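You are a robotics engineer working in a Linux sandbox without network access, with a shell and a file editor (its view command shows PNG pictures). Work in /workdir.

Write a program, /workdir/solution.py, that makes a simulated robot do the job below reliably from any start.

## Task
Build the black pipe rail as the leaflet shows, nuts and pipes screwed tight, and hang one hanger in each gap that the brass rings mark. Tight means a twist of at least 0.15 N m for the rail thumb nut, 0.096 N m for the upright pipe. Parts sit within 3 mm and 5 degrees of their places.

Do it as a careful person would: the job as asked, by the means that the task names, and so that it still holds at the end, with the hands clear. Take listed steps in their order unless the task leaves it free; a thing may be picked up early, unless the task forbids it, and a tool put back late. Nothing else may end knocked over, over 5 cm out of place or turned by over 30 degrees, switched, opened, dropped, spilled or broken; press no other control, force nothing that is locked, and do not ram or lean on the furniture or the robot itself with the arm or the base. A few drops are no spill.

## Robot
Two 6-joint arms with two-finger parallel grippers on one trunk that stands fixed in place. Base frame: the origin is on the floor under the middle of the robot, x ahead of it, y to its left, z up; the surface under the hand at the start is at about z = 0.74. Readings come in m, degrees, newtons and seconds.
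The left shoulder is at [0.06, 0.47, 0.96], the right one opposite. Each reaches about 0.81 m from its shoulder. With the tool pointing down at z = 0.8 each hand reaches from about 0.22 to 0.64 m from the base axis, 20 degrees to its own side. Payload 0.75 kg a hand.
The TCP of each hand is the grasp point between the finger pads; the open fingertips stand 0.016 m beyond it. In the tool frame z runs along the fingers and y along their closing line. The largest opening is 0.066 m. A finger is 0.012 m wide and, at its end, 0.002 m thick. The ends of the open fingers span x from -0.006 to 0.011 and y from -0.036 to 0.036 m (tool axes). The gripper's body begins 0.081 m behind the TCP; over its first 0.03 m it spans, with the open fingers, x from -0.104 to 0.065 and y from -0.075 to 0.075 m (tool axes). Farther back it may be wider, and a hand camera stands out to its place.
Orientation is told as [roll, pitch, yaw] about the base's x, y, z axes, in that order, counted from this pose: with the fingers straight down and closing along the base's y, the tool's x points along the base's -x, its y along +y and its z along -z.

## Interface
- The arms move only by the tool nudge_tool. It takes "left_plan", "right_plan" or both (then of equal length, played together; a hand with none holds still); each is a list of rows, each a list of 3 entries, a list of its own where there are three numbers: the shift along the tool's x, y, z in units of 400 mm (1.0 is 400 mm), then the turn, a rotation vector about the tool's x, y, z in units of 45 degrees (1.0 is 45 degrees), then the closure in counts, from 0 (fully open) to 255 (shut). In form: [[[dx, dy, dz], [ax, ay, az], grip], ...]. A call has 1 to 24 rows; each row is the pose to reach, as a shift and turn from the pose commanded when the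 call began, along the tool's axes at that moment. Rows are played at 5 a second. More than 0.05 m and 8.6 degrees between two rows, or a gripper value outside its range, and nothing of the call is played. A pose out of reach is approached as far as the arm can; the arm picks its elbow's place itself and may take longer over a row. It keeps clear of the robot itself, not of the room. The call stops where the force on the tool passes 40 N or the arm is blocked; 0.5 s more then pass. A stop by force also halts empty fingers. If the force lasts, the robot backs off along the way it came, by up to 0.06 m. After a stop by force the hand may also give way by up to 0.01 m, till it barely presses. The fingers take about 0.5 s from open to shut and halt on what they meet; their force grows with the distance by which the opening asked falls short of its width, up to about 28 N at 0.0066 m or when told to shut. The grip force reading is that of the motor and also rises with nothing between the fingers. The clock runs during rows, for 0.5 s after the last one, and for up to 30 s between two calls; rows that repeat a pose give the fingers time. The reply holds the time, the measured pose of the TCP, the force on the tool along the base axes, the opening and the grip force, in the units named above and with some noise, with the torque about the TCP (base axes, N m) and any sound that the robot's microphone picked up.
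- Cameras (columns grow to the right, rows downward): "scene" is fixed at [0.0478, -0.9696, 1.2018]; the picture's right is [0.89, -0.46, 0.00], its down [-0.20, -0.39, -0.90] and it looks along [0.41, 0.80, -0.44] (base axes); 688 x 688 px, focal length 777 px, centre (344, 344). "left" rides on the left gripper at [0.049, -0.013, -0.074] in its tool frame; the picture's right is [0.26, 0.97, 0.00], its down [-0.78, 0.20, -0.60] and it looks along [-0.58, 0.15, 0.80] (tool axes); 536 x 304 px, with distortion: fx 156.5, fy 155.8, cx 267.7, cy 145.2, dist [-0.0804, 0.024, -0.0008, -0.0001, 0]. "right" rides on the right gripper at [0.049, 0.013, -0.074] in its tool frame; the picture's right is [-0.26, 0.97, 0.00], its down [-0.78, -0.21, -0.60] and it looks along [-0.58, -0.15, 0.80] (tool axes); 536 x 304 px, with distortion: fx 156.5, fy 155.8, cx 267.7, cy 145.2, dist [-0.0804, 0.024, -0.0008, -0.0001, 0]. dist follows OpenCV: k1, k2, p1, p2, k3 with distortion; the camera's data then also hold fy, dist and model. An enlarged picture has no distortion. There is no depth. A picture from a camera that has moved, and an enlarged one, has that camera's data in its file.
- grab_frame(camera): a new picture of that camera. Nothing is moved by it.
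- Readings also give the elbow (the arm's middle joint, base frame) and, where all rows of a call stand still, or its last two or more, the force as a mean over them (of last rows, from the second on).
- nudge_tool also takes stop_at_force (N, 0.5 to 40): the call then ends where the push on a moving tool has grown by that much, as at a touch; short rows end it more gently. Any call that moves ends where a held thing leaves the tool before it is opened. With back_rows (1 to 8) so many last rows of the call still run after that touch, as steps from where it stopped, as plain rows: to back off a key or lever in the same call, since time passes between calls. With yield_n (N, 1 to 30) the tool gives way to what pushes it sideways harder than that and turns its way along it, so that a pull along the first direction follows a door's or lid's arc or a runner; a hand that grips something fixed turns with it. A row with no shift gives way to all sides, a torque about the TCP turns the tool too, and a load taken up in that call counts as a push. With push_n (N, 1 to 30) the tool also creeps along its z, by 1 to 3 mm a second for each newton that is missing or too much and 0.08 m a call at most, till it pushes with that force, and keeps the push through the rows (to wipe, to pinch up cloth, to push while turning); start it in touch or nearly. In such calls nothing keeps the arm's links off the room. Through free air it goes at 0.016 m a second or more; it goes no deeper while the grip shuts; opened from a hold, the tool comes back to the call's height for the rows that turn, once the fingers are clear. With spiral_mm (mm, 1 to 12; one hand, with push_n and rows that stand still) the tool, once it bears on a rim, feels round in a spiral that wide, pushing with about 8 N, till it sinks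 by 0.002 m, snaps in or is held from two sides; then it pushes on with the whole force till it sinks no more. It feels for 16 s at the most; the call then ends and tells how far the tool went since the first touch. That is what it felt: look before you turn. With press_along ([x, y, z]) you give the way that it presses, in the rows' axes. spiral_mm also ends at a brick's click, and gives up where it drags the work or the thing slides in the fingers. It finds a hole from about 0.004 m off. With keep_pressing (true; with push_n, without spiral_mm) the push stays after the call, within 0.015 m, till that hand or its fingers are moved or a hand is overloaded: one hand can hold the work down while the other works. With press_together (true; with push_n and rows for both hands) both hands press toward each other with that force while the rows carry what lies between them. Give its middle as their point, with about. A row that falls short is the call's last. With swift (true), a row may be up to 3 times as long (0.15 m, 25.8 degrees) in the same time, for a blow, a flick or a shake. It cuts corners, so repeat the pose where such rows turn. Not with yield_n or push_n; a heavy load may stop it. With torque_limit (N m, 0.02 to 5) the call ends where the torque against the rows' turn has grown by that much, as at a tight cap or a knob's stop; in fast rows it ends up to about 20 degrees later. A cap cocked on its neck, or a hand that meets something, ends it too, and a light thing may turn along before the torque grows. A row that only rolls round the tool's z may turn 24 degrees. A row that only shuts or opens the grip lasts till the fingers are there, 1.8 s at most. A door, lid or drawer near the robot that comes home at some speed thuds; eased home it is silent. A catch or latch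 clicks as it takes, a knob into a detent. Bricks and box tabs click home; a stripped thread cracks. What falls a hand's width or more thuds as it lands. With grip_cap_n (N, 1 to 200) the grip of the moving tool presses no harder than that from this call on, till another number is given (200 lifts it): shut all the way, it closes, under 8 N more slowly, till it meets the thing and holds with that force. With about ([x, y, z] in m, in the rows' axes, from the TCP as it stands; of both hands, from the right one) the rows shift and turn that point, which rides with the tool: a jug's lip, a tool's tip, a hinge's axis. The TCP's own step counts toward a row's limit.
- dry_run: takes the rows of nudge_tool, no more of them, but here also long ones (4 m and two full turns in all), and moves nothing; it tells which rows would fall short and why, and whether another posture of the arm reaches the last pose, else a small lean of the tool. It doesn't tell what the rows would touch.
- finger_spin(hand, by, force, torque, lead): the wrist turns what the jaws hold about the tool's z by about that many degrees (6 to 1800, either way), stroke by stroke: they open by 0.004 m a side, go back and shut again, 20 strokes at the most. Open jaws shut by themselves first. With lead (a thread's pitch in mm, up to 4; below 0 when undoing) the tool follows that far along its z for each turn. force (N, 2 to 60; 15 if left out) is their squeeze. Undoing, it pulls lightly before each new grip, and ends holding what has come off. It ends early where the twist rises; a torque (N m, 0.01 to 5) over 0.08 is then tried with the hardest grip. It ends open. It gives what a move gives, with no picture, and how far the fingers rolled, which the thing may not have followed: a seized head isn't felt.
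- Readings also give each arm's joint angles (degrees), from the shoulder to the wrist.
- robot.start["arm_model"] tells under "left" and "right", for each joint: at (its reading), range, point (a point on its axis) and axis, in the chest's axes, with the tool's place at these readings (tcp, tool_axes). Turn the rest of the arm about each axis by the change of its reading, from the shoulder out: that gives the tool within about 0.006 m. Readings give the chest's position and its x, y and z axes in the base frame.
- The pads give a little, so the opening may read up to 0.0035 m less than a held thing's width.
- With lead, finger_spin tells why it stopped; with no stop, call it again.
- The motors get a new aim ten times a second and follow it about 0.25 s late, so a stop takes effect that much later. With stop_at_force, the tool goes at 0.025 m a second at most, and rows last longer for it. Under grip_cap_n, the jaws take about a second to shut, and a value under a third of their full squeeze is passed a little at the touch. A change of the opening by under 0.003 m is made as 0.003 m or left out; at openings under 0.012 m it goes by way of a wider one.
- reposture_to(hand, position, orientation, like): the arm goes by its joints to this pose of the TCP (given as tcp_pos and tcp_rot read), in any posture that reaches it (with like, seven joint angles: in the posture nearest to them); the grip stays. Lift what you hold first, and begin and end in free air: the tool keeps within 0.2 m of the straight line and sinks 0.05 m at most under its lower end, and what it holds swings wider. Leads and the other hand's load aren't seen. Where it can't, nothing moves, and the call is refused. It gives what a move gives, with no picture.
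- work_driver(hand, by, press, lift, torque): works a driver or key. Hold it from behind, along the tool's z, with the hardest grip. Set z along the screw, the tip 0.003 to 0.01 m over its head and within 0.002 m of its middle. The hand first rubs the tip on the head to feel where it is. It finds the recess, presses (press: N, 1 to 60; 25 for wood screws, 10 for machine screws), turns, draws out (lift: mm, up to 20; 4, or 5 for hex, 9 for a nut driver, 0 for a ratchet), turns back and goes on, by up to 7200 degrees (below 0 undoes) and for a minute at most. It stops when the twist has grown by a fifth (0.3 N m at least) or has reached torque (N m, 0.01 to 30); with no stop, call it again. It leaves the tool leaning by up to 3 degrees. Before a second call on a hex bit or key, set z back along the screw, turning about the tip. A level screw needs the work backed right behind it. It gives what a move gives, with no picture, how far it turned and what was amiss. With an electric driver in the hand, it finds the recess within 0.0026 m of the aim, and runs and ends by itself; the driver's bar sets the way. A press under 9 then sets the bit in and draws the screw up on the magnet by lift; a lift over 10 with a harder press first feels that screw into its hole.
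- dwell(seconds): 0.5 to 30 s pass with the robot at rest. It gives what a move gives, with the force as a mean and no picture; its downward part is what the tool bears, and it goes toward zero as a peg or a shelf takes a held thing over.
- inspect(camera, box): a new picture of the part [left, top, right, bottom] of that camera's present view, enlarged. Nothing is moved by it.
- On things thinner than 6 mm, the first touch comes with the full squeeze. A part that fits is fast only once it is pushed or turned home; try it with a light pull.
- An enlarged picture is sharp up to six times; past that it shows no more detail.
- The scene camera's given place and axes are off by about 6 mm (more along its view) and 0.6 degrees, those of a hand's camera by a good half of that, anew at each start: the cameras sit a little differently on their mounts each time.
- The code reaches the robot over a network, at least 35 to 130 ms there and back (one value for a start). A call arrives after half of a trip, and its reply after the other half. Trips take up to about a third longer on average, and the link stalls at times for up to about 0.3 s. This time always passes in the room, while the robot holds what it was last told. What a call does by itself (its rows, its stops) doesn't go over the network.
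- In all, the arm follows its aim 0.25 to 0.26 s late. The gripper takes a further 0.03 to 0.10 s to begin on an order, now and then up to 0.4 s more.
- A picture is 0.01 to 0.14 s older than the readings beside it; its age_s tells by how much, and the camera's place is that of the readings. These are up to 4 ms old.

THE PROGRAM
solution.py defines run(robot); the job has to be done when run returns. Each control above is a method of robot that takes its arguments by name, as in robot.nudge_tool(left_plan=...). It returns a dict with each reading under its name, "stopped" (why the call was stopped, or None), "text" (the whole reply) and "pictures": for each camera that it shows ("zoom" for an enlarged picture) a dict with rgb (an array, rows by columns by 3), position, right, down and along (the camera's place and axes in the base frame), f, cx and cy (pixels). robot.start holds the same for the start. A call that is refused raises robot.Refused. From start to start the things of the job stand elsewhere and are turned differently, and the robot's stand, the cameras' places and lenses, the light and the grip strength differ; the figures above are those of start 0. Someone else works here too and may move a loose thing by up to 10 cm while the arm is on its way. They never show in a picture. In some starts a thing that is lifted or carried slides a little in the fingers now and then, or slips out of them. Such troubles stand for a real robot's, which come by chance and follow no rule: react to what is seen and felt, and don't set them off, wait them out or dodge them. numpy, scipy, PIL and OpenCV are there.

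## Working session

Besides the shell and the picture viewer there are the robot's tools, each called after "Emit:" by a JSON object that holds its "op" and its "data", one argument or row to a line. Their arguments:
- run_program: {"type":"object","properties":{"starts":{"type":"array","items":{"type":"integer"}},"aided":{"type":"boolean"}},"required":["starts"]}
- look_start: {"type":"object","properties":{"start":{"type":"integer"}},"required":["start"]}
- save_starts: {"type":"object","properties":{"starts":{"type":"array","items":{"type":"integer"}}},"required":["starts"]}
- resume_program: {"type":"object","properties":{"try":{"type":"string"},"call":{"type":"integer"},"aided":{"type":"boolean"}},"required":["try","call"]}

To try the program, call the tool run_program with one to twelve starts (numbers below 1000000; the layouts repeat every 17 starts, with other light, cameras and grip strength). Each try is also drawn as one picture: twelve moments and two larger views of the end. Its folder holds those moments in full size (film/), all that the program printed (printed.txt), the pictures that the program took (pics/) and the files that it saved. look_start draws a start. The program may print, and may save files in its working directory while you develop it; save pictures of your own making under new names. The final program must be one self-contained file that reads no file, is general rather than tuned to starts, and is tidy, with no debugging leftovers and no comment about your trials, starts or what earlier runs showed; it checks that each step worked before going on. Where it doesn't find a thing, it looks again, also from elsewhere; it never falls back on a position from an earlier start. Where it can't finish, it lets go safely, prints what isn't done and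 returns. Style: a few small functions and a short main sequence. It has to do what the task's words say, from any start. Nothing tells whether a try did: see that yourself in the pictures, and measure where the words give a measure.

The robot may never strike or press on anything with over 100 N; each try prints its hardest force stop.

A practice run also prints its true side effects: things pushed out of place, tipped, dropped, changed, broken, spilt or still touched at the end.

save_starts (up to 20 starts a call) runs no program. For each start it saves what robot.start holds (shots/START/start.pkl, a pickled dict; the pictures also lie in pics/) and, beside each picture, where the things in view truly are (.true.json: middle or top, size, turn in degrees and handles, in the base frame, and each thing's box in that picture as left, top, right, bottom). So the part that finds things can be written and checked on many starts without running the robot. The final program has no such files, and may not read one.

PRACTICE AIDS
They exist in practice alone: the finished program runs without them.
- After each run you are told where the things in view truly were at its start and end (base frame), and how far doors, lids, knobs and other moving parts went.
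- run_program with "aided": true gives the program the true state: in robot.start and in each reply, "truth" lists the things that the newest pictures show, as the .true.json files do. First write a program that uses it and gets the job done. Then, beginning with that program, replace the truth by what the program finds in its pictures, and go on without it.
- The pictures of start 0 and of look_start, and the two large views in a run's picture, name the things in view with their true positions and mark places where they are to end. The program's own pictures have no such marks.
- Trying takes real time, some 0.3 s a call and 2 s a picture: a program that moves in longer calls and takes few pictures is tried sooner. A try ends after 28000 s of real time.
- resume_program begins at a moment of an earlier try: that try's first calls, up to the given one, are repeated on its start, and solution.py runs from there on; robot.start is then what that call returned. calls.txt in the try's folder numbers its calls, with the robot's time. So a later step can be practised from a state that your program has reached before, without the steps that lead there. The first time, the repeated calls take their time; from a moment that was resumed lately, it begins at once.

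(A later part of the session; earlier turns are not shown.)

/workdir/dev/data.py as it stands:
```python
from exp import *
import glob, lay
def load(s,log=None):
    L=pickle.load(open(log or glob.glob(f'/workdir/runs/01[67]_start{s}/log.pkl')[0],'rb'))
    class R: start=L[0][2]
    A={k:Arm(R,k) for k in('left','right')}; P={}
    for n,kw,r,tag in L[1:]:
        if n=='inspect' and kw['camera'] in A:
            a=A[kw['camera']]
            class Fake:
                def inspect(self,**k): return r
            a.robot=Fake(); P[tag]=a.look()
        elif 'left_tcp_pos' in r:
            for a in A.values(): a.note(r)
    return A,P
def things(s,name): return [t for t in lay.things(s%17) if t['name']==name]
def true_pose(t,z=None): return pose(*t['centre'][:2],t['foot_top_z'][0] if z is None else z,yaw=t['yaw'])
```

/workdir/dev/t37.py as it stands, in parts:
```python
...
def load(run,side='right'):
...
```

```bash
cd /workdir; cat dev/task.py
```

```text
from drag import *

# ---------------------------------------------------------------- taking and placing

SAFE = 0.97
PLATFORM = np.array([(0.19, y, z) for y in np.arange(-0.7, 0.7, 0.01) for z in (0.78, 0.83)])
Grip = namedtuple("Grip", "height aside width opening yaws")
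ROUND = range(0, 360, 15)
GRIPS = {"nut": Grip(14, -2.5, 23, 36, ROUND), "collar": Grip(12, -2.5, 24.5, 38, ROUND),
         "flange": Grip(7, -2.5, 27.5, 44, (90, 270)), "pipe": Grip(120, -2.5, 16.5, 36, ROUND),
         "brace": Grip(0, 10, 43.5, 60, (0, 180))}


def pinch(height, yaw, aside):
    """The tool's pose in a part's frame with the fingertips at this height, in mm."""
    return pose(z=height * MM, yaw=yaw) @ DOWN @ pose(aside * MM, 0, -16 * MM)


class Job:
    """The two arms and what is known of the work: the base's pose, what is built on it, and the loose parts."""

    def __init__(self, robot):
        self.right, self.left = Arm(robot, "right"), Arm(robot, "left")
        self.base, self.built, self.things, self.next_hanger = None, BASE, [], None

    def obstacles(self, but=None):
        loose = [apply(T, LOOKS[name].shape.points()) for name, T in self.things if T is not but]
        return np.concatenate(loose + [apply(self.base, self.built.points()), PLATFORM])

    def post(self, end):
        return self.base @ pose(end * POST, 0, SEAT)


def clearance(tool, gap, points):
    return (fingers(gap) + PALM + CAMERA).distance(apply(inv(tool), points))


def best_of(arm, tools, gap, points):
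    """The index of the tool's pose that is within reach, clear of the points, and turns the wrist least."""
    def merit(tool):
        angles = arm.angles_for(tool)
        if angles is None or arm.angles_for(above(tool, 40)) is None:
            return -np.inf
        return min(clearance(tool, gap, points), 0.012) - 2e-5 * abs(angles[5])
    return int(np.argmax([merit(tool) for tool in tools]))


def in_hand(arm, name, held):
    """Where the part truly sits in the hand."""
    if abs(arm.gap / MM - GRIPS[name].width) > 3:
        raise Trouble(f"the {name} is not in the hand")
    T, share = sight(arm, LOOKS[name].shape, arm.tool @ held, 3, turns=np.arange(-4, 4.1, 0.5), spread=(2, 2, 1, 0.5, 0.5, 2),
                     pivot=arm.tool @ pose(z=12 * MM, roll=90))
    d=R(arm.tool @ held,T); (abs(d).max()>.8 or share<.6) and print('  inhand',name,d,'%.2f'%share,arm.gap)
    return inv(arm.tool) @ T


def take(job, name, T):
    """Picks up the part that was seen at T. Gives its pose in the hand."""
    arm, grip, look = job.right, GRIPS[name], LOOKS[name]
    points = job.obstacles(but=T)
    job.things = [thing for thing in job.things if thing[1] is not T]
    pinches = [pinch(grip.height, yaw, grip.aside) for yaw in grip.yaws]
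    hand = pinches[best_of(arm, [level(T) @ hand for hand in pinches], grip.opening * MM, points)]
    arm.grip(grip.opening * MM)
    arm.travel(above(level(T) @ hand, 45), SAFE)
    T, share = sight(arm, look.shape, T, turns=(-4, 0, 4) if name == "flange" else (0,), spread=(5, 5, 3, 2, 2, 4))
    if share < 0.55:
        raise Trouble(f"the {name} is no longer where it was")
    arm.arrive(above(level(T) @ hand, 25 * (name == "pipe")), (1, 1, 1))
    if name == "pipe":
        arm.step((0, 0, -25 * MM), rows=2)
    arm.grip(0)
    held = inv(arm.tool) @ T
    print('take',name,(T[:3,3]*1e3).round(1),'%.2f'%share,'miss',arm.miss(level(T)@hand),'clear %.3f'%clearance(arm.tool,grip.opening*MM,points))
    arm.move(above(arm.tool, 40), 10 * MM)
    if abs(arm.gap / MM - grip.width) > 3:
        raise Trouble(f"the {name} is not in the hand")
    return held


def lower(arm, way, stride=3, push=7):
    """Goes down by that many mm, or until the hand pushes on something. Gives how many mm it fell short."""
    goal, free, asked = arm.tool[2, 3] / MM - way, arm.force[2], 0
    left = way
    while left > 0.3 and arm.force[2] - free < push and asked - (way - left) < push:
        step = min(stride, left + 1)
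        arm.step((0, 0, -step * MM))
        asked, left = asked + step, arm.tool[2, 3] / MM - goal
    print('  lower %.1f left %.1f'%(way,left),arm.force)
    return left


def let_go(arm, name):
    arm.grip(GRIPS[name].opening * MM)
    arm.move(arm.drawn_in(above(arm.tool, 45)), 15 * MM)


def park(job, name, T, spot):
    """Sets a part that lies in the base's way down on the base."""
    arm, held = job.right, take(job, name, T)
    places = [job.base @ pose(*spot, SEAT, yaw=yaw) for yaw in ROUND]
    place = places[best_of(arm, [T @ inv(held) for T in places], 0.04, job.obstacles())]
    arm.travel(above(place, 8) @ inv(held), SAFE)
    lower(arm, (arm.tool @ held)[2, 3] / MM - place[2, 3] / MM + 2)
    job.things.append((name, arm.tool @ held))
    let_go(arm, name)


def swept(base, plan):
    """The base's poses along the plan."""
    places = [np.array([[*base[:2, 3], yaw_of(base)]])]
    for pull in plan:
        places.append(trailed(places[-1], pull[:1].astype(int), pull[None, 1:]))
    return [pose(x, y, base[2, 3], yaw=yaw) for x, y, yaw in np.concatenate(places)]


def aboard(base, T, margin=0.0):
    return beyond_box(apply(inv(base), T[:3, 3]), 0.34, 0.14) < margin


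def slide_base(job):
    """Pulls the base by its studs until both arms reach it; small parts in its way ride on it."""
    arm, spots = job.right, [(x, y) for y in (-0.03, 0.03) for x in (0, -0.05, 0.05)]
    pictures, job.things = survey(arm, job.base)
    obstacles = clutter(pictures, job.base)
    for name, T in job.things:
        if LOOKS[name].cue is brass and T[2, 3] < job.base[2, 3] - 0.01:
            obstacles[norm(cells_in(T), axis=-1) < 0.018] *= 0.1
    for _ in range(16):
        plan = plan_slide(obstacles, job.base, arm, job.left)
        if overreach(np.array([[*job.base[:2, 3], yaw_of(job.base)]]), arm, job.left)[0] < 0.008 or not len(plan):
            return
        run = plan[np.cumsum(plan[:, 0] != plan[0, 0]) == 0][:6]
        path = swept(job.base, run)
        print('plan',''.join(str(int(m[0])) for m in plan),'from',job.base[:2,3].round(3),round(yaw_of(job.base)),'next',path[-1][:2,3].round(3),round(yaw_of(path[-1])))
        for name, T in list(job.things):
            if LOOKS[name].cue is brass and not aboard(job.base, T) and any(aboard(base, T, 0.025) for base in path):
                park(job, name, T, spots.pop(0))
        pull_stud(arm, apply(job.base, STUDS[int(run[0, 0])]), run[:, 1:])
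        before, job.base = job.base, find_base(arm, path[-1])
        job.things = [(name, job.base @ inv(before) @ T if aboard(before, T) else T) for name, T in job.things]
        obstacles[beyond_box(cells_in(job.base), 0.34, 0.14) < 0] = 0


# ---------------------------------------------------------------- building with the right hand

def fetch(job, name):
    """Finds a loose part of that name and picks it up. Gives its pose in the hand."""
    for _ in range(5):
        loose = [T for thing, T in job.things if thing == name]
        if not loose:
            job.things = survey(job.right, job.base)[1]
            continue
        try:
            return take(job, name, max(loose, key=lambda T: T[1, 3]))
        except Trouble as trouble:
            print('  trouble',trouble)
            let_go(job.right, name)
            job.things = []
    raise Trouble(f"no {name} could be picked up")


def R(a,b): return (to_vector(inv(a)@b)*np.repeat([1e3,1/DEG],3)).round(1)


def sight_post(job, end, load=Shape()):
    """Learns the base's pose anew from the end at which the right hand is."""
    points = job.built.points()
    points = points[(end or -np.sign(job.right.tool[:3, 0] @ job.base[:3, 0])) * points[:, 0] > 0.08]
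    T, share = sight(job.right, job.built, job.base, spread=(5, 5, 1.5, 0.2, 0.2, 1), details=[points], load=load)
    print('  post',R(job.base,T),'%.2f'%share)
    if share < 0.45:
        raise Trouble("the base is not where it was")
    job.base = level(T)


def height(job, held, place):
    """How many mm the held part is above its place."""
    return (inv(job.base @ place) @ job.right.tool @ held)[2, 3] / MM


def enter(job, name, held, end, place, rim):
    """Brings the held part over the rim that is so many mm above its place, and some way past it. Gives its pose in the hand."""
    arm, shape = job.right, LOOKS[name].shape
    for _ in range(5):
        arm.travel(arm.drawn_in(above(job.base @ place, rim + 25) @ inv(held) @ pose(-0.04, 0.04)), SAFE)
        held = in_hand(arm, name, held)
        sight_post(job, end, shape.at(held))
        arm.arrive(above(job.base @ place, rim + 1) @ inv(held))
        print('  at',R(job.base@place,arm.tool@held))
        if lower(arm, 8) > 3:
            print('  at',R(job.base@place,arm.tool@held))
            arm.play([arm.angles + arm.slack] * 2, push_n=8, spiral_mm=4)
            print('  spiral',R(job.base@place,arm.tool@held),arm.force)
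        held = in_hand(arm, name, held)
        if height(job, held, place) < rim - 3.5:
            return held
        arm.move(above(arm.tool, 25))
    raise Trouble(f"the {name} does not go in")


def put(job, name, end, place, yaws, rim, lowest=-2):
    """Fetches a part and lowers it over the rim, down to that many mm above its place or onto what stops it. Gives its pose."""
    arm, held = job.right, fetch(job, name)
    places = [place @ pose(yaw=yaw) for yaw in yaws]
    tools = [above(job.base @ T, max(lowest, 0)) @ inv(held) for T in places]
    place = places[best_of(arm, tools, GRIPS[name].opening * MM, job.obstacles())]
    held = enter(job, name, held, end, place, rim)
    if height(job, held, place) > lowest + 30:
        arm.move(above(job.base @ place, lowest + 6) @ inv(held), 8 * MM, stop_at_force=20)
        print('  at',R(job.base@place,arm.tool@held),arm.force)
    if arm.force[2] < 8:
        lower(arm, height(job, held, place) - lowest)
    print('  at',R(job.base@place,arm.tool@held))
    return arm.tool @ held


def check(job, name, place):
    T, share = sight(job.right, LOOKS[name].shape, job.base @ place, 4)
    print(name,R(job.base@place,T),'%.2f'%share)
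    job.built += LOOKS[name].shape.at(place)


def fit_flange(job, end):
    place = pose(end * POST, 0, SEAT)
    put(job, "flange", end, place, (0, 180), 21)
    let_go(job.right, "flange")
    check(job, "flange", place)


def regrip(arm, name, T):
    """Lets go of the part at T, turns back above it, and takes it anew on the wrist's axis. Gives its pose."""
    grip = GRIPS[name]
    arm.grip(grip.opening * MM)
    arm.move(above(arm.tool, 22))
    arm.roll(-165 - arm.angles[5], torque_limit=0.4)
    T, share = sight(arm, LOOKS[name].shape, T, 4, spread=(1, 1, 2, 0.5, 0.5, 0.1))
    if share < 0.5:
        raise Trouble(f"the {name} is not where it was left")
    goal = pose(*T[:3, 3], yaw=yaw_of(arm.tool @ DOWN)) @ pinch(grip.height + 1, 0, 0)
    arm.arrive(goal, (0.9, 1.1, 1))
    print('  regrip %.2f'%share,arm.miss(goal).round(1),end='')
    if abs(arm.grip(0) / MM - grip.width) > 3:
        raise Trouble(f"the fingers missed the {name}")
    return T


def wring(arm):
    """Turns on in small steps until the slipping fingers walk off. Gives the second highest twist."""
    start, twists = arm.tool[:2, 3], []
    while len(twists) < 2 or len(twists) < 8 and norm(arm.tool[:2, 3] - start) < 2 * MM:
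        arm.roll(6)
        twists.append(arm.twist)
    print(twists,end='')
    return sorted(twists)[-2]


def screw(job, name, T, seat, torque):
    """Turns the part at T in, stroke by stroke, until it takes well over that torque."""
    arm, running, peaks = job.right, [], [0]
    for _ in range(20):
        T = regrip(arm, name, T)
        arm.step((0, 0, -1 * MM))
        if peaks[-1] > 0.04 or arm.roll(290, 13, torque_limit=0.06):
            peaks.append(wring(arm) - np.median(running or [0.12]))
        else:
            running.append(arm.twist)
        print(R(job.base@seat,T)[:3],'J6 %.0f'%arm.angles[5],arm.twist,'%.2f'%peaks[-1])
        if sum(peak > 1.3 * torque for peak in peaks) > 1 or sum(peak > torque for peak in peaks) > 3:
            return let_go(arm, name)
    raise Trouble(f"the {name} does not get tight")


def fit_nut(job, end, side):
    place = pose(end * POST, side * STUD, SEAT + 5 * MM)
    screw(job, "nut", put(job, "nut", end, place, ROUND, 16), place, 0.15)
    check(job, "nut", place)


def fit_pipe(job, end):
    place = pose(end * POST, 0, SEAT + 6 * MM)
    screw(job, "pipe", put(job, "pipe", end, place, ROUND, 11), place, 0.096)
    check(job, "pipe", place)


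def fit_collar(job, end):
    place = pose(end * POST, 0, SEAT + 17 * MM)
    put(job, "collar", end, place, ROUND, 139, 41)
    job.right.grip(GRIPS["collar"].opening * MM)
    job.right.move(above(job.right.tool, 110), 15 * MM)
    check(job, "collar", place)


def fit_brace(job):
    place = pose(z=SEAT + 37 * MM)
    put(job, "brace", 0, place, (0, 180), 119)
    job.right.grip(GRIPS["brace"].opening * MM)
    job.right.move(above(job.right.tool, 150), 15 * MM)
    check(job, "brace", place)
```

```bash
cd /workdir; cat dev/left.py; cat dev/t16.py
```

```text
from task import *

# ---------------------------------------------------------------- the left hand's work, watched by the right camera

LOOKOUTS = [(0.38, 0.22, -90), (0.44, 0.30, -90), (0.34, 0.14, -90), (0.36, 0.24, 0), (0.46, 0.16, 0)]
RAIL_PLACE = pose(z=143 * MM)
GAPS = 0.081, 0.048, 0.016, -0.016, -0.048, -0.081
THROAT = [(-54, 58), (-42, 62), (-36, 63.5), (-30, 65), (-24, 67), (-19, 69.5), (-14, 72.5), (-9.5, 75.3), (-6, 78), (-3.5, 81), (-1.5, 84.5)]
HIGH = 1.0


def backed(tool, mm):
    return tool @ pose(z=-mm * MM)


def find_rail(arm):
    for x, y, yaw in LOOKOUTS:
        arm.travel(hand_pose(x, y, 1.02, yaw, -5), 1.02)
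        for guess in spots(arm.look(), LOOKS["rail"], (AREA[..., 0] > 0.24) & (AREA[..., 1] > 0)):
            T, share = sight(arm, RAIL, guess, 20, turns=(-2, 0, 2))
            print('rail',(T[:3,3]*1e3).round(1),'%.1f %.2f'%(yaw_of(T),share))
            if share > 0.45:
                return T
    raise Trouble("the rail is not to be seen")


def find_hanger(arm):
    """The first of the hangers that stand in the row."""
    for x, y, yaw in LOOKOUTS:
        arm.travel(hand_pose(x, y, 1.02, yaw, -5), 1.02)
        middle = pose(0.39, 0.17, TRAY, yaw=90)
        picture = arm.look(apply(middle, [(0.14 * i, 0.2 * j, 0) for i in (1, -1) for j in (1, -1)]))
        T, share = fit([picture], HANGER, search([picture], HANGER, middle, (110, 220, 0), range(-9, 10, 3), 1.5), 4)
        row = [fit([picture], HANGER, T @ pose(y=0.034 * k), 8, spread=(5, 3, 1, 1, 0.5, 1)) for k in range(5, -1, -1)]
        print('row',(T[:3,3]*1e3).round(1),'%.2f'%share,np.round([s for _,s in row],2)); SEEN(arm,picture,HANGER,T,share)
        if share > 0.52:
            return next((other for other, share in row if share > 0.47), T)
    raise Trouble("no hanger is to be seen")


def take_left(arm, T, hand, width):
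    """Closes in along the fingers, grips and lifts. Gives the part's pose in the hand."""
    arm.move(backed(T @ hand, 32), 10 * MM)
    if not arm.trace([backed(T @ hand, mm) for mm in (25, 18, 12, 6, 0)]):
        raise Trouble("the left hand is held up")
    arm.grip(0)
    held = inv(arm.tool) @ T
    arm.move(above(arm.tool, 40), 8 * MM); print('  lifted',arm.gap,arm.force)
    if abs(arm.gap / MM - width) > 3:
        raise Trouble("the left hand is empty")
    return held


def fetch_rail(job):
    arm, T = job.left, find_rail(job.left)
    hand = pose(0.018, 0, 0.028, roll=-55) @ DOWN @ pose(z=-7 * MM)
    arm.grip(0.027)
    arm.travel(backed(level(T) @ hand, 45), HIGH)
    T0=T
    T, share = sight(arm, RAIL, T, 8, spread=(2, 3, 3, 1, 0.5, 1)); print('  near',R(T0,T),'%.2f'%share)
    if share < 0.4:
        raise Trouble("the rail is no longer where it was")
    return take_left(arm, T, hand, 16.5)


def fetch_hanger(job):
    arm, T = job.left, find_hanger(job.left) if job.next_hanger is None else job.next_hanger
    job.next_hanger = None
    hands = [hand_pose(-1 * MM, 0, 45 * MM, 180, tilt) @ pose(-3 * MM, 0, -16 * MM) for tilt in (54, 48, 42)]
    hand = next((hand for hand in hands if arm.angles_for(T @ hand @ pose(yaw=-4)) is not None), hands[-1])
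    arm.grip(0.018)
    for aside, span, spread in (pose(0.02, 0.06, 0.03), 8, (5, 2, 2, 1, 0.5, 1)), (pose(), 3, (0.5, 2, 1, 1, 0.3, 1)):
        arm.travel(backed(T @ aside @ hand, 45), 0.85 + 3 * aside[2, 3])
        T0=T
        T, share = sight(arm, HANGER, T, span, spread=spread); print('  side',R(T0,T),'%.2f'%share)
        if share < 0.4:
            raise Trouble("the hanger is no longer where it was")
    job.next_hanger = level(T) @ pose(y=-0.034)
    return take_left(arm, T, hand, 4.5)


def ends_of(shape, lowest):
    points = shape.points()
    return [points[(end * points[:, 0] > 0.08) & (points[:, 2] > lowest)] for end in (1, -1)]


def watch_from(job, x, azimuth, tilt, details):
    """Aims the right camera at the rail's place, x along it, and learns the base's pose from there."""
    view = job.base @ hand_pose(0, 0, 0, azimuth, tilt)
    eye = apply(job.base, (x, 0, 0.157)) - 0.26 * view[:3, :3] @ unit(np.array([-0.18, 0, 1]))
    view[:3, 3] += eye - (view @ job.right.mount)[:3, 3]
    job.right.travel(view, HIGH)
    T, share = sight(job.right, job.built, job.base, 8, details, spread=(3, 3, 2, 0.02, 0.02, 0.5))
    print('  watch',R(job.base,T),'%.2f'%share)
    if share < 0.4:
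        raise Trouble("the base is not where it was")
    job.base = level(T)


def watched(job, shape, held, spread, details=None):
    """Where the part truly sits in the left hand."""
    job.left.settle()
    hand = inv(job.across) @ job.left.tool
    screen = (fingers(job.left.gap).at(hand) + job.built.at(job.base)).at(inv(job.right.tool))
    T, share = sight(job.right, shape, hand @ held, 8, details, screen, turns=np.arange(-14, 15), spread=spread,
                     pivot=hand @ pose(z=10 * MM, roll=90))
    print('  watched',R(hand@held,T),'%.2f'%share,'at',R(job.base,T))
    if share < 0.4:
        raise Trouble("the part is not in the left hand")
    return inv(hand) @ T


def left_goal(job, place, held):
    return job.across @ job.base @ place @ inv(held)


def off_place(job, place, held):
    """The held part's pose as seen from its place."""
    return inv(job.across @ job.base @ place) @ job.left.tool @ held


def fit_rail(job):
    arm, held = job.left, fetch_rail(job)
    view = (3, 3, 2, 1, 3, 3), ends_of(RAIL, -1)
    watch_from(job, 0, 80, 25, ends_of(job.built, 0.1))
    for _ in range(4):
        arm.travel(left_goal(job, above(RAIL_PLACE, 38), held), HIGH)
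        held = watched(job, RAIL, held, *view)
        arm.arrive(left_goal(job, above(RAIL_PLACE, 19), held), (0.8, 2.5, 0.4))
        held = watched(job, RAIL, held, *view)
        lower(arm, off_place(job, RAIL_PLACE, held)[2, 3] / MM - 1, push=10)
        held = watched(job, RAIL, held, *view)
        if apply(off_place(job, RAIL_PLACE, held), [(POST, 0, 0), (-POST, 0, 0)])[:, 2].max() < 6 * MM:
            arm.grip(0.05)
            arm.move(backed(arm.tool, 55), 10 * MM)
            job.built += RAIL.at(RAIL_PLACE)
            return
        arm.move(above(arm.tool, 25), 8 * MM)
    raise Trouble("the rail does not go onto the pipes")


def straighten_rail(job):
    """The rail can jam aslant on the pipes; a pinch at an elbow sets it upright."""
    arm = job.right
    for _ in range(4):
        watch_from(job, 0, 80, 25, ends_of(job.built, 0.03))
        T, share = sight(arm, RAIL, job.base @ RAIL_PLACE, 4, ends_of(RAIL, -1), spread=(1, 1, 2, 8, 1, 0.5))
        off = to_vector(inv(job.base @ RAIL_PLACE) @ T); print('rail sits',R(job.base@RAIL_PLACE,T),'%.2f'%share)
        if share > 0.4 and abs(off[2]) < 2.5 * MM and abs(off[3]) < 3 * DEG:
            return
        hold = job.base @ pose(-0.119) @ RAIL_PLACE @ pinch(21, 0, -3)
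        arm.grip(0.05)
        arm.travel(above(hold, 30), HIGH)
        arm.arrive(hold)
        arm.grip(0)
        arm.grip(OPEN)
        arm.move(above(arm.tool, 50))
    raise Trouble("the rail does not stand upright")


def hooked(x, ahead, up, lean=0):
    """A hanger's place at x along the rail, with the rail's middle at these mm of its outline."""
    return RAIL_PLACE @ pose(x, 0, 28 * MM, pitch=lean, yaw=90) @ pose(-ahead * MM, 0, -up * MM)


def threading(job, x, held):
    """The hanger's places on its way over the rail, leaning as far as the elbow and the wrist need to stay bent."""
    def path(lean):
        return [hooked(x + ahead * MM / 5, ahead, up, lean) for ahead, up in THROAT]

    def ease(lean):
        first, last = (job.left.angles_for(left_goal(job, path(lean)[k], held)) for k in (0, -1))
        return -np.inf if first is None or last is None else min(last[2] - 42, 2 * (first[4] - 12), 0) - 0.3 * abs(lean)
    lean=max(range(-10, 21, 5), key=ease); print('  lean',lean,round(ease(lean),1))
    return path(max(range(-10, 21, 5), key=ease))


def hang(job, x):
    arm, held, spread = job.left, fetch_hanger(job), (4, 4, 1, 1, 1, 4)
    points = job.built.points()
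    watch_from(job, x, 40, 50, [points[(points[:, 2] > 0.1) & (points[:, 0] > x - 0.05)]])
    for _ in range(4):
        arm.travel(left_goal(job, threading(job, x, held)[0], held), 0.96)
        held = watched(job, HANGER, held, spread)
        path = threading(job, x, held)
        arm.trace([left_goal(job, place, held) for place in path[:5]])
        held = watched(job, HANGER, held, spread)
        arm.trace([left_goal(job, place, held) for place in path[5:]])
        held = watched(job, HANGER, held, spread)
        ahead, aside, up = apply(inv(off_place(job, RAIL_PLACE, held)), (x, 0, 28 * MM)) / MM
        if ahead > -6 and up > 77 and abs(aside) < 8:
            break
        arm.trace([left_goal(job, place, held) for place in path[-3::-1]])
    else:
        raise Trouble("the hanger does not go over the rail")
    arm.grip(0.018)
    arm.move(pose(*0.055 * job.base[:3, 1]) @ arm.tool, 10 * MM)
    arm.robot.dwell(seconds=2)
    T, share = sight(job.right, HANGER, job.base @ hooked(x, 0, 91), 8, load=job.built.at(inv(job.right.tool) @ job.base))
    print('hung',R(job.base@hooked(x,0,91),T),'%.2f'%share)
    if share < 0.4:
        raise Trouble("the hanger does not hang")
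    job.built += Shape(solids=HANGER.at(inv(job.base) @ T).solids)
from data import *
from drag import *
import time,sys
def survey_data(run):
    L=pickle.load(open(run+'/log.pkl','rb'))
    class R: start=L[0][2]
    a,l=Arm(R,'right'),Arm(R,'left'); a.errors,B=pickle.load(open(run+'/cal.pkl','rb'))[:2]; V=[]
    for n,kw,r,tag in L[1:]:
        if n=='inspect' and tag=='survey':
            class Fake:
                def inspect(self,**k): return r
            a.robot=Fake(); V.append(a.look())
        elif 'left_tcp_pos' in r: a.note(r)
    return a,l,B,V
def simulate(O,B,H,a,f):
    path=[B]; n=0; txt=''
    while n<20:
        plan=plan_slide(O,path[-1],H,a.pivots[0,:2],f)
        if not len(plan): break
        p=first_pull(path[-1],plan); path+=p[1:-1]; n+=1; txt+=' %d:%d'%(norm(H-plan[0,:2],axis=1).argmin(),len(p)-2)
        holds=(stud_holds if H is STUDS else brace_holds)(a,p,plan[0,:2]); [a.reaching(h) for h in holds]
    E=np.array([[*path[-1][:2,3],yaw_of(path[-1])]]); print('  ',txt,E,'%.3f'%f(E)[0]); return path
if __name__=='__main__':
  ims=[]
  for run in sys.argv[1:]:
    a,l,B,V=survey_data(run); t=time.time()
    if not V: continue
    O,edge=clutter(V,B); print(run[-3:],'edge %.3f'%edge,B[:2,3],round(yaw_of(B)))
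    path=simulate(O,B,STUDS,a,lambda P:overreach(P,a,[(POST,0),(-POST,0)],.535,(-3,22),edge))
    B=path[-1]@pose(yaw=180*(path[-1][0,0]<0))
    p2=simulate(O,B,BRACE_ENDS,a,lambda P:overreach(P,l,[(.081,.174),(-.081,.174)],.565,(8,25),edge))
    for p in(path,p2): im=show_plan(O,p,None); cv2.putText(im,run[-3:],(3,14),0,.5,(255,0,255)); ims.append(im)
  sheet(ims,4)
```

```bash
cd /workdir; cat dev/data.py dev/dbg.py dev/exp.py dev/fs.py dev/showlog.py; cd dev; time python t16.py ../runs/019_start119 ../runs/019_start123 ../runs/019_start126
```

```text
from exp import *
import glob, lay
def load(s,log=None):
    L=pickle.load(open(log or glob.glob(f'/workdir/runs/01[67]_start{s}/log.pkl')[0],'rb'))
    class R: start=L[0][2]
    A={k:Arm(R,k) for k in('left','right')}; P={}
    for n,kw,r,tag in L[1:]:
        if n=='inspect' and kw['camera'] in A:
            a=A[kw['camera']]
            class Fake:
                def inspect(self,**k): return r
            a.robot=Fake(); P[tag]=a.look()
        elif 'left_tcp_pos' in r:
            for a in A.values(): a.note(r)
    return A,P
def things(s,name): return [t for t in lay.things(s%17) if t['name']==name]
def true_pose(t,z=None): return pose(*t['centre'][:2],t['foot_top_z'][0] if z is None else z,yaw=t['yaw'])
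from geo import *
import pickle
np.set_printoptions(precision=2,suppress=True,linewidth=170)
U=np.repeat([1e3,1/DEG],3)
def tool(r,side='right'): return pose(*r[side+'_tcp_pos'],*r[side+'_tcp_rot'])@DOWN
def campose(p):
    T=np.eye(4); T[:3,:3]=Rotation.from_matrix(np.array([p['right'],p['down'],p['along']]).T).as_matrix(); T[:3,3]=p['position']; return T
def draw(pic,items,text='',sc=1.5,gamma=0.7):
    im=cv2.resize((255*(pic.rgb/255.)**gamma).astype(np.uint8),None,fx=sc,fy=sc,interpolation=cv2.INTER_CUBIC)
    for k,(shape,T) in enumerate(items):
        P,_=pic.edges(shape,T)
        for u,v in pic.pixels(apply(T,P)): cv2.circle(im,(int(((u+.5)*sc-.5)*16),int(((v+.5)*sc-.5)*16)),14,[(255,0,0),(0,90,255),(255,0,255)][k%3],-1,cv2.LINE_AA,4)
    cv2.putText(im,text,(3,14),0,0.5,(255,0,255),1); return im
def sheet(ims,cols=2,name='a'):
    H=max(i.shape[0] for i in ims); W=max(i.shape[1] for i in ims); M=np.zeros((H*((len(ims)+cols-1)//cols),W*cols,3),np.uint8)
    for k,i in enumerate(ims): M[k//cols*H:k//cols*H+i.shape[0],k%cols*W:k%cols*W+i.shape[1]]=i
    cv2.imwrite(f'/workdir/tmp/{name}.png',M[...,::-1])
def fit_dims(make,d0,items,sd=1.0,reaches=(8,6,4,3,2,2),spread=(5,5,5,3,3,3)):
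    """items: list of ([pictures],T). make(dims)->Shape with a fixed number of points"""
    d0=np.array(d0,float); nd=len(d0); x=np.zeros(nd+6*len(items))
    sp=np.r_[np.broadcast_to(sd,nd),np.tile(np.array(spread)/U,len(items))]
    for reach in reaches:
        S=make(d0+x[:nd]); pairs=[]
        for k,(pics,T0) in enumerate(items):
            T=T0@from_vector(x[nd+6*k:nd+6*k+6])
            for p in pics:
                eye=apply(inv(T),p.camera[:3,3]); P,t=S.outline(eye); seen=p.shows(apply(T,P))&~S.hides(P,eye)
                if not seen.any(): continue
                W=apply(T,P[seen]); uv=p.pixels(W); n=p.normals(W,t[seen]@T[:3,:3].T); o,w=p.nearest_edges(uv,n,reach)
                pairs.append((k,p,eye,seen,uv+o[:,None]*n,n,w))
        cache={}
        def misses(x):
            key=x[:nd].tobytes()
            if key not in cache: cache[key]=make(d0+x[:nd])
            S=cache[key]
            return np.concatenate([((p.pixels(apply(items[k][1]@from_vector(x[nd+6*k:nd+6*k+6]),S.outline(eye)[0][seen]))-uv)*n).sum(1) for k,p,eye,seen,uv,n,w in pairs])
        x,cov=adjust(misses,np.concatenate([p[-1] for p in pairs]),x,sp,reach)
    print('dims',d0+x[:nd],'+-',np.sqrt(np.diag(cov))[:nd],'med %.2f'%np.median(abs(misses(x))))
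    return make(d0+x[:nd]),[T@from_vector(x[nd+6*k:nd+6*k+6]) for k,(p,T) in enumerate(items)]
"""dev helpers for aided experiments"""
from arm import *
from dbg import draw, sheet, U, pickle, fit_dims
from rec import Rec
import traceback
ERR={0:[-0.1,-0.01,0.15,0.04,0.39,-0.93,0.82,1.7,4.65,-0.07,0.54,0],4:[-0.43,0.41,-0.22,-0.3,1.4,-0.29,0.34,1.83,-3.7,0.15,-0.11,0],13:[1.74,0.49,-0.43,-4.36,0.04,3.27,-2.98,-1.5,-1.64,0.18,0.13,0]}
def start_no():
    import os; return int(os.getcwd().split('start')[-1].split('_')[0])
def known(a):
    e=np.array(ERR[start_no()],float); e[6:]/=U; a.errors=e
def truth(r,n): return [pose(*t['centre'][:2],t['foot_top_z'][0],yaw=t['yaw']) for t in r['truth'] if t['name']==n]
def wrap(f):
    def run(robot):
        import contextlib
        robot=Rec(robot)
        with open('out.txt','w',buffering=1) as o, contextlib.redirect_stdout(o):
            try: f(robot)
            except Exception as e: print('EXC',' < '.join(f'{f.name}:{f.lineno}' for f in traceback.extract_tb(e.__traceback__)[:0:-1]),repr(e))
        robot.save(); print(open('out.txt').read().strip().split('\n')[-1][:200])
    return run
def shot(pic,items,name):
    cv2.imwrite(f'dbg_{name}.png',draw(pic,items,name,sc=1)[...,::-1])
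def find(a,shape,guess,span=8,turns=(0,),spread=(5,5,3,.5,.5,3),name=None,pts=None):
    p=a.look(apply(guess,shape.edges[:,0]) if pts is None else pts,span*MM)
    T=search([p],shape,guess,(span,span,0),turns); T,s=refine([p],shape,T,spread)
    print('find',name,to_vector(inv(guess)@T)*U,'%.2f'%s)
    if name: shot(p,[(shape,T)],name)
    return T
def upright(T): return pose(*T[:3,3],yaw=yaw_of(T))
def say(a,t=""): print(t,(a.tool[:3,3]*1e3).round(1),"F",a.reply[a.side+"_force"],"M",a.reply[a.side+"_moment"],"gap",a.gap,a.reply["stopped"],[l for l in a.reply["text"].split("\n") if not l.startswith(("left","right","chest","time","stopped"))] or "")
def scene(robot,P,size):
    z=robot.start['pictures']['scene']; d=P-z['position']; Z=d@z['along']; x,y=z['cx']+z['f']*(d@z['right'])/Z,z['cy']+z['f']*(d@z['down'])/Z; h=z['f']*size/2/Z
    robot.inspect(camera='scene',box=[int(max(x-h,0)),int(max(y-h,0)),int(min(x+h,688)),int(min(y+h,688))])
def hold(z,yaw=0,x=-0.0025): return pose(z=z*MM,yaw=yaw)@DOWN@pose(x,0,-0.016)
def pick(a,shape,T,G,gap,name,turns=(0,)):
    a.grip(gap); a.move(pose(z=0.1)@T@G); a.move(pose(z=0.035)@T@G)
    T=upright(find(a,shape,T,name=name,turns=turns,spread=(5,5,2,.3,.3,3)))
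    a.arrive(T@G,(1,1,1)); print('miss',a.miss(T@G)); a.grip(0); say(a,'grip')
    H=inv(a.tool)@T; a.move(pose(z=0.05)@a.tool,10*MM)
    return inhand(a,shape,H,name+'h')
def inhand(a,shape,H,name):
    T=a.tool@H; p=a.look(apply(T,shape.edges[:,0]),4*MM); T,s=refine([p],shape,a.tool@H,(2,2,1,2,2,2)); shot(p,[(shape,T)],name)
    print('inhand',to_vector(inv(a.tool@H)@T)*U,'%.2f'%s); return inv(a.tool)@T
def show_plan(O,path,name='plan'):
    from see import AREA,CELL
    im=np.repeat(255-120*O[...,None],3,2).astype(np.uint8).copy()
    for k,T in enumerate(path):
        c=(apply(T,[(.17,.07,0),(-.17,.07,0),(-.17,-.07,0),(.17,-.07,0)])[:,:2]-AREA[0,0])/CELL
        if k%3==0 or k==len(path)-1: cv2.polylines(im,[c[:,::-1].astype(np.int32)],True,(255,0,0) if k==len(path)-1 else (0,0,255) if k==0 else (0,180,0),1)
    im=im[::-1,::-1][:,160:480].copy()
    if name: cv2.imwrite(f'dbg_{name}.png',im[...,::-1])
    return im
"""sheet of fit pictures: fs.py RUN n n n"""
import sys,glob,cv2,numpy as np,os
from dbg import sheet
ims=[]; run=None; W=int(os.environ.get('W',450))
for a in sys.argv[1:]:
    if '_' in a: run=glob.glob('/workdir/runs/'+a+'*')[0]; F=sorted(glob.glob(run+'/fits/*.jpg'),key=lambda f:int(os.path.basename(f)[:-4])); continue
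    f=F[int(a)] if a[0]=='-' else glob.glob(run+'/pics/*%03d*.png'%int(a[1:]))[0] if a[0]=='p' else f'{run}/fits/{a}.jpg'
    im=cv2.imread(f)[...,::-1]; s=W/max(im.shape); ims.append(cv2.resize(im,None,fx=s,fy=s,interpolation=cv2.INTER_AREA))
if os.path.exists('/workdir/tmp/a.png'): os.remove('/workdir/tmp/a.png')
sheet(ims,min(len(ims),int(os.environ.get('C',3))))
import pickle,sys,glob,numpy as np
run=glob.glob('/workdir/runs/'+sys.argv[1]+'*')[0]; a,b=int(sys.argv[2]),int(sys.argv[3]); side=sys.argv[4] if len(sys.argv)>4 else 'right'
L=pickle.load(open(run+'/log.pkl','rb')); off=int(open(run+'/off').read()) if glob.glob(run+'/off') else 0
for k,(n,kw,r,tag) in enumerate(L):
    if a<=k+off<=b and side+'_tcp_pos' in r:
        p=kw.get(side+'_plan'); e='%d rows '%len(p)+' '.join('%.1f'%(400*v) for v in p[-1][0]) if p else n
        print(k+off,e,'|',*(np.array(r[side+'_tcp_pos'])*1e3).round(1),'F',*r[side+'_force'],'M',*r[side+'_moment'],'g',r[side+'_finger_gap'],(r['stopped'] or '')[:50])
119 edge 0.210 [ 0.41 -0.16] -91
    1:7 2:7 2:6 1:7 1:4 [[ 0.39 -0.19 -1.78]] 0.000
    1:6 [[ 0.41 -0.11 11.01]] 0.000
123 edge 0.206 [ 0.47 -0.1 ] 82
    0:7 2:5 1:7 3:7 3:3 [[ 0.39 -0.17 -4.09]] 0.008
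    1:6 [[ 0.41 -0.09  8.8 ]] 0.000
126 edge 0.254 [ 0.52 -0.09] -68
    0:7 3:5 1:7 1:3 [[ 0.39 -0.14 -3.19]] 0.027
    1:6 [[ 0.44 -0.07  8.2 ]] 0.000
real	0m59.370s
user	1m25.981s
sys	0m1.147s
```

View /workdir/tmp/a.png

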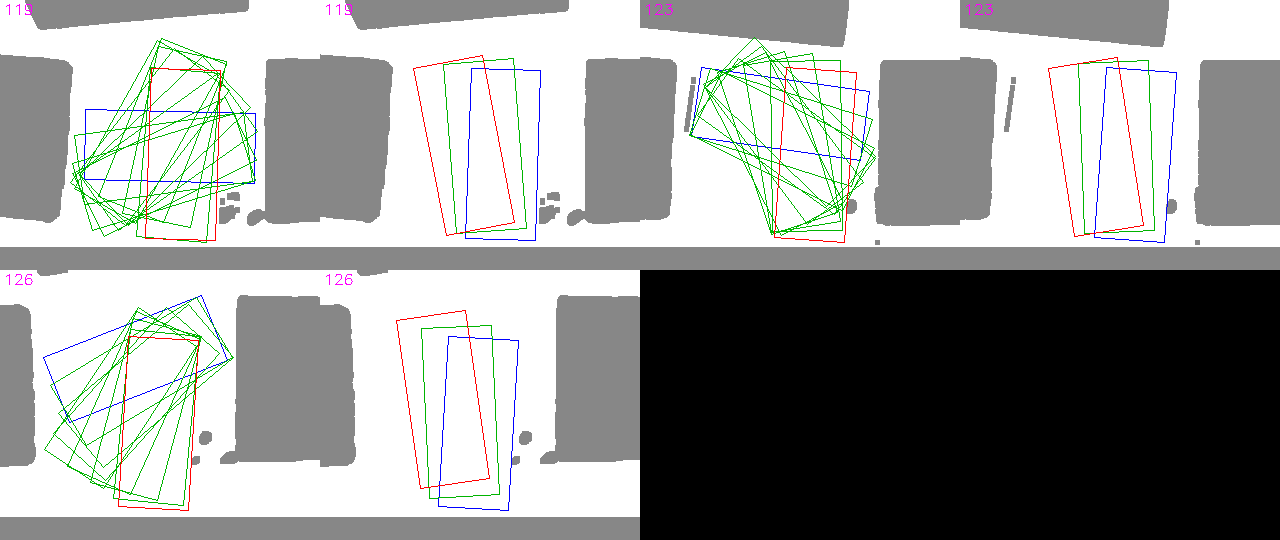

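```bash
cd /workdir; for s in 136 137 138 139 140 141 142 143; do echo "--- $s"; grep -a -E "survey|take|EXC|trouble|spiral|!.*(felt|sank|spiral|thud|reach|left the)" runs/038_start$s/out.txt | cut -c1-210 | head -12; done; python - <<'E'
import pickle
L=pickle.load(open('/workdir/runs/038_start136/log.pkl','rb'))
print(L[0][2]['arm_model']['right']['range'])
import glob
for f in sorted(glob.glob('/workdir/runs/038*/log.pkl')):
    for n,kw,r,t in pickle.load(open(f,'rb')):
        if 'spiral_mm' in kw: print(r['stopped'],'|',[l for l in r['text'].split('\n') if not l.startswith(('left','right','chest','time'))]); break
E
```

```text
--- 136
survey b(416,-566) c(434,-397) c(467,-461) f(369,-401) f(369,-493) n(273,-274) n(267,-327) n(292,-512) n(292,-382) p(534,-493) p(527,-402)
take nut [ 274.6 -274.2  739.3] 0.90 miss [0.43 0.41 0.29] clear 0.012
  ! 154 row 6 (right hand): the held thing left the tool
take nut [ 268.3 -328.   739.6] 0.93 miss [1.12 0.08 0.5 ] clear 0.016
take flange [ 370.2 -401.9  743.5] 0.76 miss [0.54 1.24 0.07] clear 0.027
take flange [ 369.6 -494.   743.8] 0.77 miss [0.57 0.12 0.31] clear 0.036
take nut [ 394.5 -224.   761.1] 0.86 miss [1.16 1.54 0.43] clear 0.019
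EXC regrip:240 < screw:263 < fit_nut:277 < go:8 < run:4 Trouble('the nut is not where it was left')
--- 137
survey b(476,-562) c(561,-268) c(511,-503) f(427,-398) f(428,-490) n(335,-271) n(331,-461) n(351,-510) n(350,-380) p(590,-399) p(592,-488)
take nut [ 334.6 -271.2  739.8] 0.88 miss [1.1  0.62 0.32] clear 0.016
  ! 157 row 6 (right hand): the held thing left the tool
take flange [ 426.7 -398.8  744.3] 0.74 miss [0.42 1.02 0.34] clear 0.027
take flange [ 427.4 -490.9  744.6] 0.77 miss [0.57 0.4  0.39] clear 0.036
take nut [ 409.2 -221.4  761.8] 0.80 miss [0.57 1.16 0.18] clear 0.023
  ! 330 the right tool went since the first touch: [-0.0024, -0.0007, -0.0107] row 2 (right hand): it sank and bears again, or is held from two sides
  spiral [ 0.5 -1.6  4.6 -0.2 -0.2 -0.6] [ 6.3  5.  -3. ]
take nut [ 349.9 -380.   744.1] 0.72 miss [0.72 1.05 0.41] clear 0.034
take nut [ 330.3 -460.4  743.9] 0.65 miss [0.54 1.22 0.17] clear 0.013
  ! 654 the right tool went since the first touch: [0.001, -0.0066, -0.0107] row 2 (right hand): it sank and bears again, or is held from two sides
  spiral [ 4.3 -1.2  3.1  0.5  0.2  0.5] [-0.1 -0.2  2.3]
--- 138
survey b(469,-560) c(533,-401) c(502,-452) f(420,-396) f(420,-488) n(346,-273) n(343,-421) n(347,-489) p(583,-396) p(584,-486)
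  ! 137 row 6 (right hand): the held thing left the tool
  ! 153 row 5 (right hand): the held thing left the tool
  ! 170 row 6 (right hand): the held thing left the tool
  ! 235 row 5 (right hand): the held thing left the tool
  ! 252 row 6 (right hand): the held thing left the tool
  ! 285 row 6 (right hand): the held thing left the tool
take nut [ 345.9 -274.1  738.7] 0.80 miss [1.43 0.95 0.11] clear 0.049
  ! 338 row 6 (right hand): the held thing left the tool
  ! 370 row 6 (right hand): the held thing left the tool
take flange [ 420.6 -397.2  742.6] 0.73 miss [0.44 0.87 0.18] clear 0.027
take flange [ 420.8 -489.1  742.2] 0.74 miss [0.66 0.23 0.17] clear 0.036
--- 139
survey b(462,-509) c(522,-344) c(530,-447) f(409,-346) f(412,-438) n(318,-322) n(318,-211) n(335,-459) n(333,-373) p(576,-344) p(575,-435)
take nut [ 319.1 -211.9  739.8] 0.83 miss [0.21 0.68 0.38] clear 0.025
  ! 153 row 6 (right hand): the held thing left the tool
  ! 169 row 6 (right hand): the held thing left the tool
  ! 233 row 6 (right hand): the held thing left the tool
take nut [ 318.1 -322.4  743.5] 0.82 miss [0.39 0.83 0.32] clear 0.013
  ! 271 row 4 (right hand): the held thing left the tool
take flange [ 409.7 -347.9  744.5] 0.71 miss [0.45 0.4  0.27] clear 0.026
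take flange [ 412.6 -440.   744.5] 0.75 miss [0.82 0.3  0.42] clear 0.035
take nut [ 399.6 -210.6  761.9] 0.79 miss [0.1  0.42 0.4 ] clear 0.027
take nut [ 359.1 -235.2  762. ] 0.80 miss [0.47 0.   0.24] clear 0.020
take nut [ 333.2 -374.8  743.9] 0.79 miss [0.37 0.4  0.42] clear 0.036
--- 140
survey b(415,-516) c(484,-363) c(432,-383) f(366,-444) f(367,-352) n(290,-243) n(289,-462) n(290,-376) n(290,-333) p(532,-354) p(530,-444)
take nut [ 290.5 -242.9  739.1] 0.90 miss [1.58 1.32 0.32] clear 0.017
  ! 291 row 5 (right hand): the held thing left the tool
take flange [ 367.3 -352.2  743.1] 0.77 miss [0.35 0.95 0.24] clear 0.027
take flange [ 366.7 -444.7  742.9] 0.79 miss [0.49 0.84 0.37] clear 0.035
  ! 398 the right tool went since the first touch: [0.0031, -0.0023, -0.0219] row 2 (right hand): it sank and bears again, or is held from two sides
  spiral [ 0.7 -2.1 -0.9  0.5 -0.6  0.2] [0.2 0.9 2.3]
  trouble the nut is no longer where it was
survey b(415,-515) c(432,-383) c(483,-364) n(391,-210) n(290,-463) n(290,-376) n(291,-334) p(529,-354) p(530,-443)
take nut [ 391.2 -209.1  760.6] 0.86 miss [0.51 1.84 0.14] clear 0.024
EXC regrip:240 < screw:263 < fit_nut:277 < go:8 < run:4 Trouble('the nut is not where it was left')
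--- 141
survey b(415,-515) c(451,-348) c(458,-445) f(373,-350) f(369,-442) n(278,-320) n(292,-457) n(293,-414) n(295,-371) p(539,-357) p(534,-444)
take nut [ 279.3 -320.3  743.6] 0.85 miss [1.12 0.13 0.1 ] clear 0.015
  ! 211 row 5 (right hand): the held thing left the tool
EXC take:78 < park:101 < slide_base:139 < ready_base:9 < go:8 < run:4 Trouble('the nut is not in the hand')
--- 142
survey b(462,-571) c(530,-446) c(502,-499) f(413,-408) f(413,-500) n(335,-390) n(336,-476) n(336,-519) n(336,-433) p(577,-409) p(578,-497)
  ! 132 row 6 (right hand): the held thing left the tool
take flange [ 413.7 -408.8  745.7] 0.75 miss [0.81 0.28 0.15] clear 0.026
take flange [ 413.9 -500.5  746.1] 0.79 miss [1.33 1.32 0.19] clear 0.036
  ! 340 the right tool went since the first touch: [-0.0059, 0.0006, -0.0222] row 2 (right hand): it sank and bears again, or is held from two sides
  spiral [-4.4  4.6 -2.1  0.2 -1.2 -0.2] [0.5 1.9 1.6]
take nut [ 336.4 -390.4  745.3] 0.75 miss [0.4  0.99 0.39] clear 0.017
take nut [ 337.5 -433.3  745.2] 0.73 miss [0.77 0.47 0.13] clear 0.019
  ! 540 the right tool went since the first touch: [-0.0048, -0.0035, -0.0102] row 2 (right hand): it sank and bears again, or is held from two sides
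  spiral [-3.7  1.3  5.7 -0.9 -1.2  0. ] [5.3 3.1 2.8]
take nut [ 337.1 -476.   745.2] 0.72 miss [0.82 0.17 0.34] clear 0.018
take nut [ 337.3 -519.   745.5] 0.78 miss [0.44 0.01 0.26] clear 0.013
--- 143
survey b(477,-516) c(366,-237) c(547,-410) f(432,-351) f(430,-443) n(325,-285) n(321,-217) n(354,-417) n(355,-374) p(597,-356) p(595,-447)
take nut [ 321.  -217.4  739.8] 0.83 miss [0.62 0.38 0.19] clear 0.018
  ! 269 row 6 (right hand): the held thing left the tool
take collar [ 366.7 -236.7  740.4] 0.84 miss [1.08 0.1  0.24] clear 0.038
take nut [ 325.5 -286.3  740. ] 0.82 miss [1.35 1.22 0.59] clear 0.033
take flange [ 431.9 -349.8  744.2] 0.72 miss [0.75 0.12 0.23] clear 0.028
take flange [ 430.3 -442.5  744.2] 0.76 miss [1.88 1.06 0.33] clear 0.037
  trouble the nut is no longer where it was
survey b(476,-515) c(438,-150) c(545,-408) n(349,-180) n(390,-176) n(353,-416) n(355,-373) p(596,-356) p(594,-443)
take nut [ 390.4 -176.1  761.7] 0.81 miss [1.13 0.42 0.1 ] clear 0.016
  ! 711 the right tool went since the first touch: [-0.0047, -0.0051, -0.0103] row 2 (right hand): it sank and bears again, or is held from two sides
  spiral [ 4.5 -1.   5.   0.3  1.6 -0. ] [6.2 2.7 1.8]
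[[-175.0, 175.0], [-104.0, 70.0], [0.0, 0.0], [2.0, 178.0], [-175.0, 175.0], [-105.0, 126.0], [-175.0, 175.0]]
stopped in row 2 (right hand): it sank and bears again, or is held from two sides; the commanded pose is now the measured one | ['the right tool went since the first touch: [-0.0024, -0.0007, -0.0107]', 'stopped in row 2 (right hand): it sank and bears again, or is held from two sides; the commanded pose is now the measured one']
stopped in row 2 (right hand): it sank and bears again, or is held from two sides; the commanded pose is now the measured one | ['the right tool went since the first touch: [-0.0021, 0.0042, -0.0065]', 'stopped in row 2 (right hand): it sank and bears again, or is held from two sides; the commanded pose is now the measured one']
stopped in row 2 (right hand): it sank and bears again, or is held from two sides; the commanded pose is now the measured one | ['the right tool went since the first touch: [0.0031, -0.0023, -0.0219]', 'stopped in row 2 (right hand): it sank and bears again, or is held from two sides; the commanded pose is now the measured one']
stopped in row 2 (right hand): it sank and bears again, or is held from two sides; the commanded pose is now the measured one | ['the right tool went since the first touch: [-0.0059, 0.0006, -0.0222]', 'stopped in row 2 (right hand): it sank and bears again, or is held from two sides; the commanded pose is now the measured one']
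stopped in row 2 (right hand): it sank and bears again, or is held from two sides; the commanded pose is now the measured one | ['the right tool went since the first touch: [-0.0047, -0.0051, -0.0103]', 'stops so far: 1, the hardest at 40 N', 'stopped in row 2 (right hand): it sank and bears again, or is held from two sides; the commanded pose is now the measured one']
```

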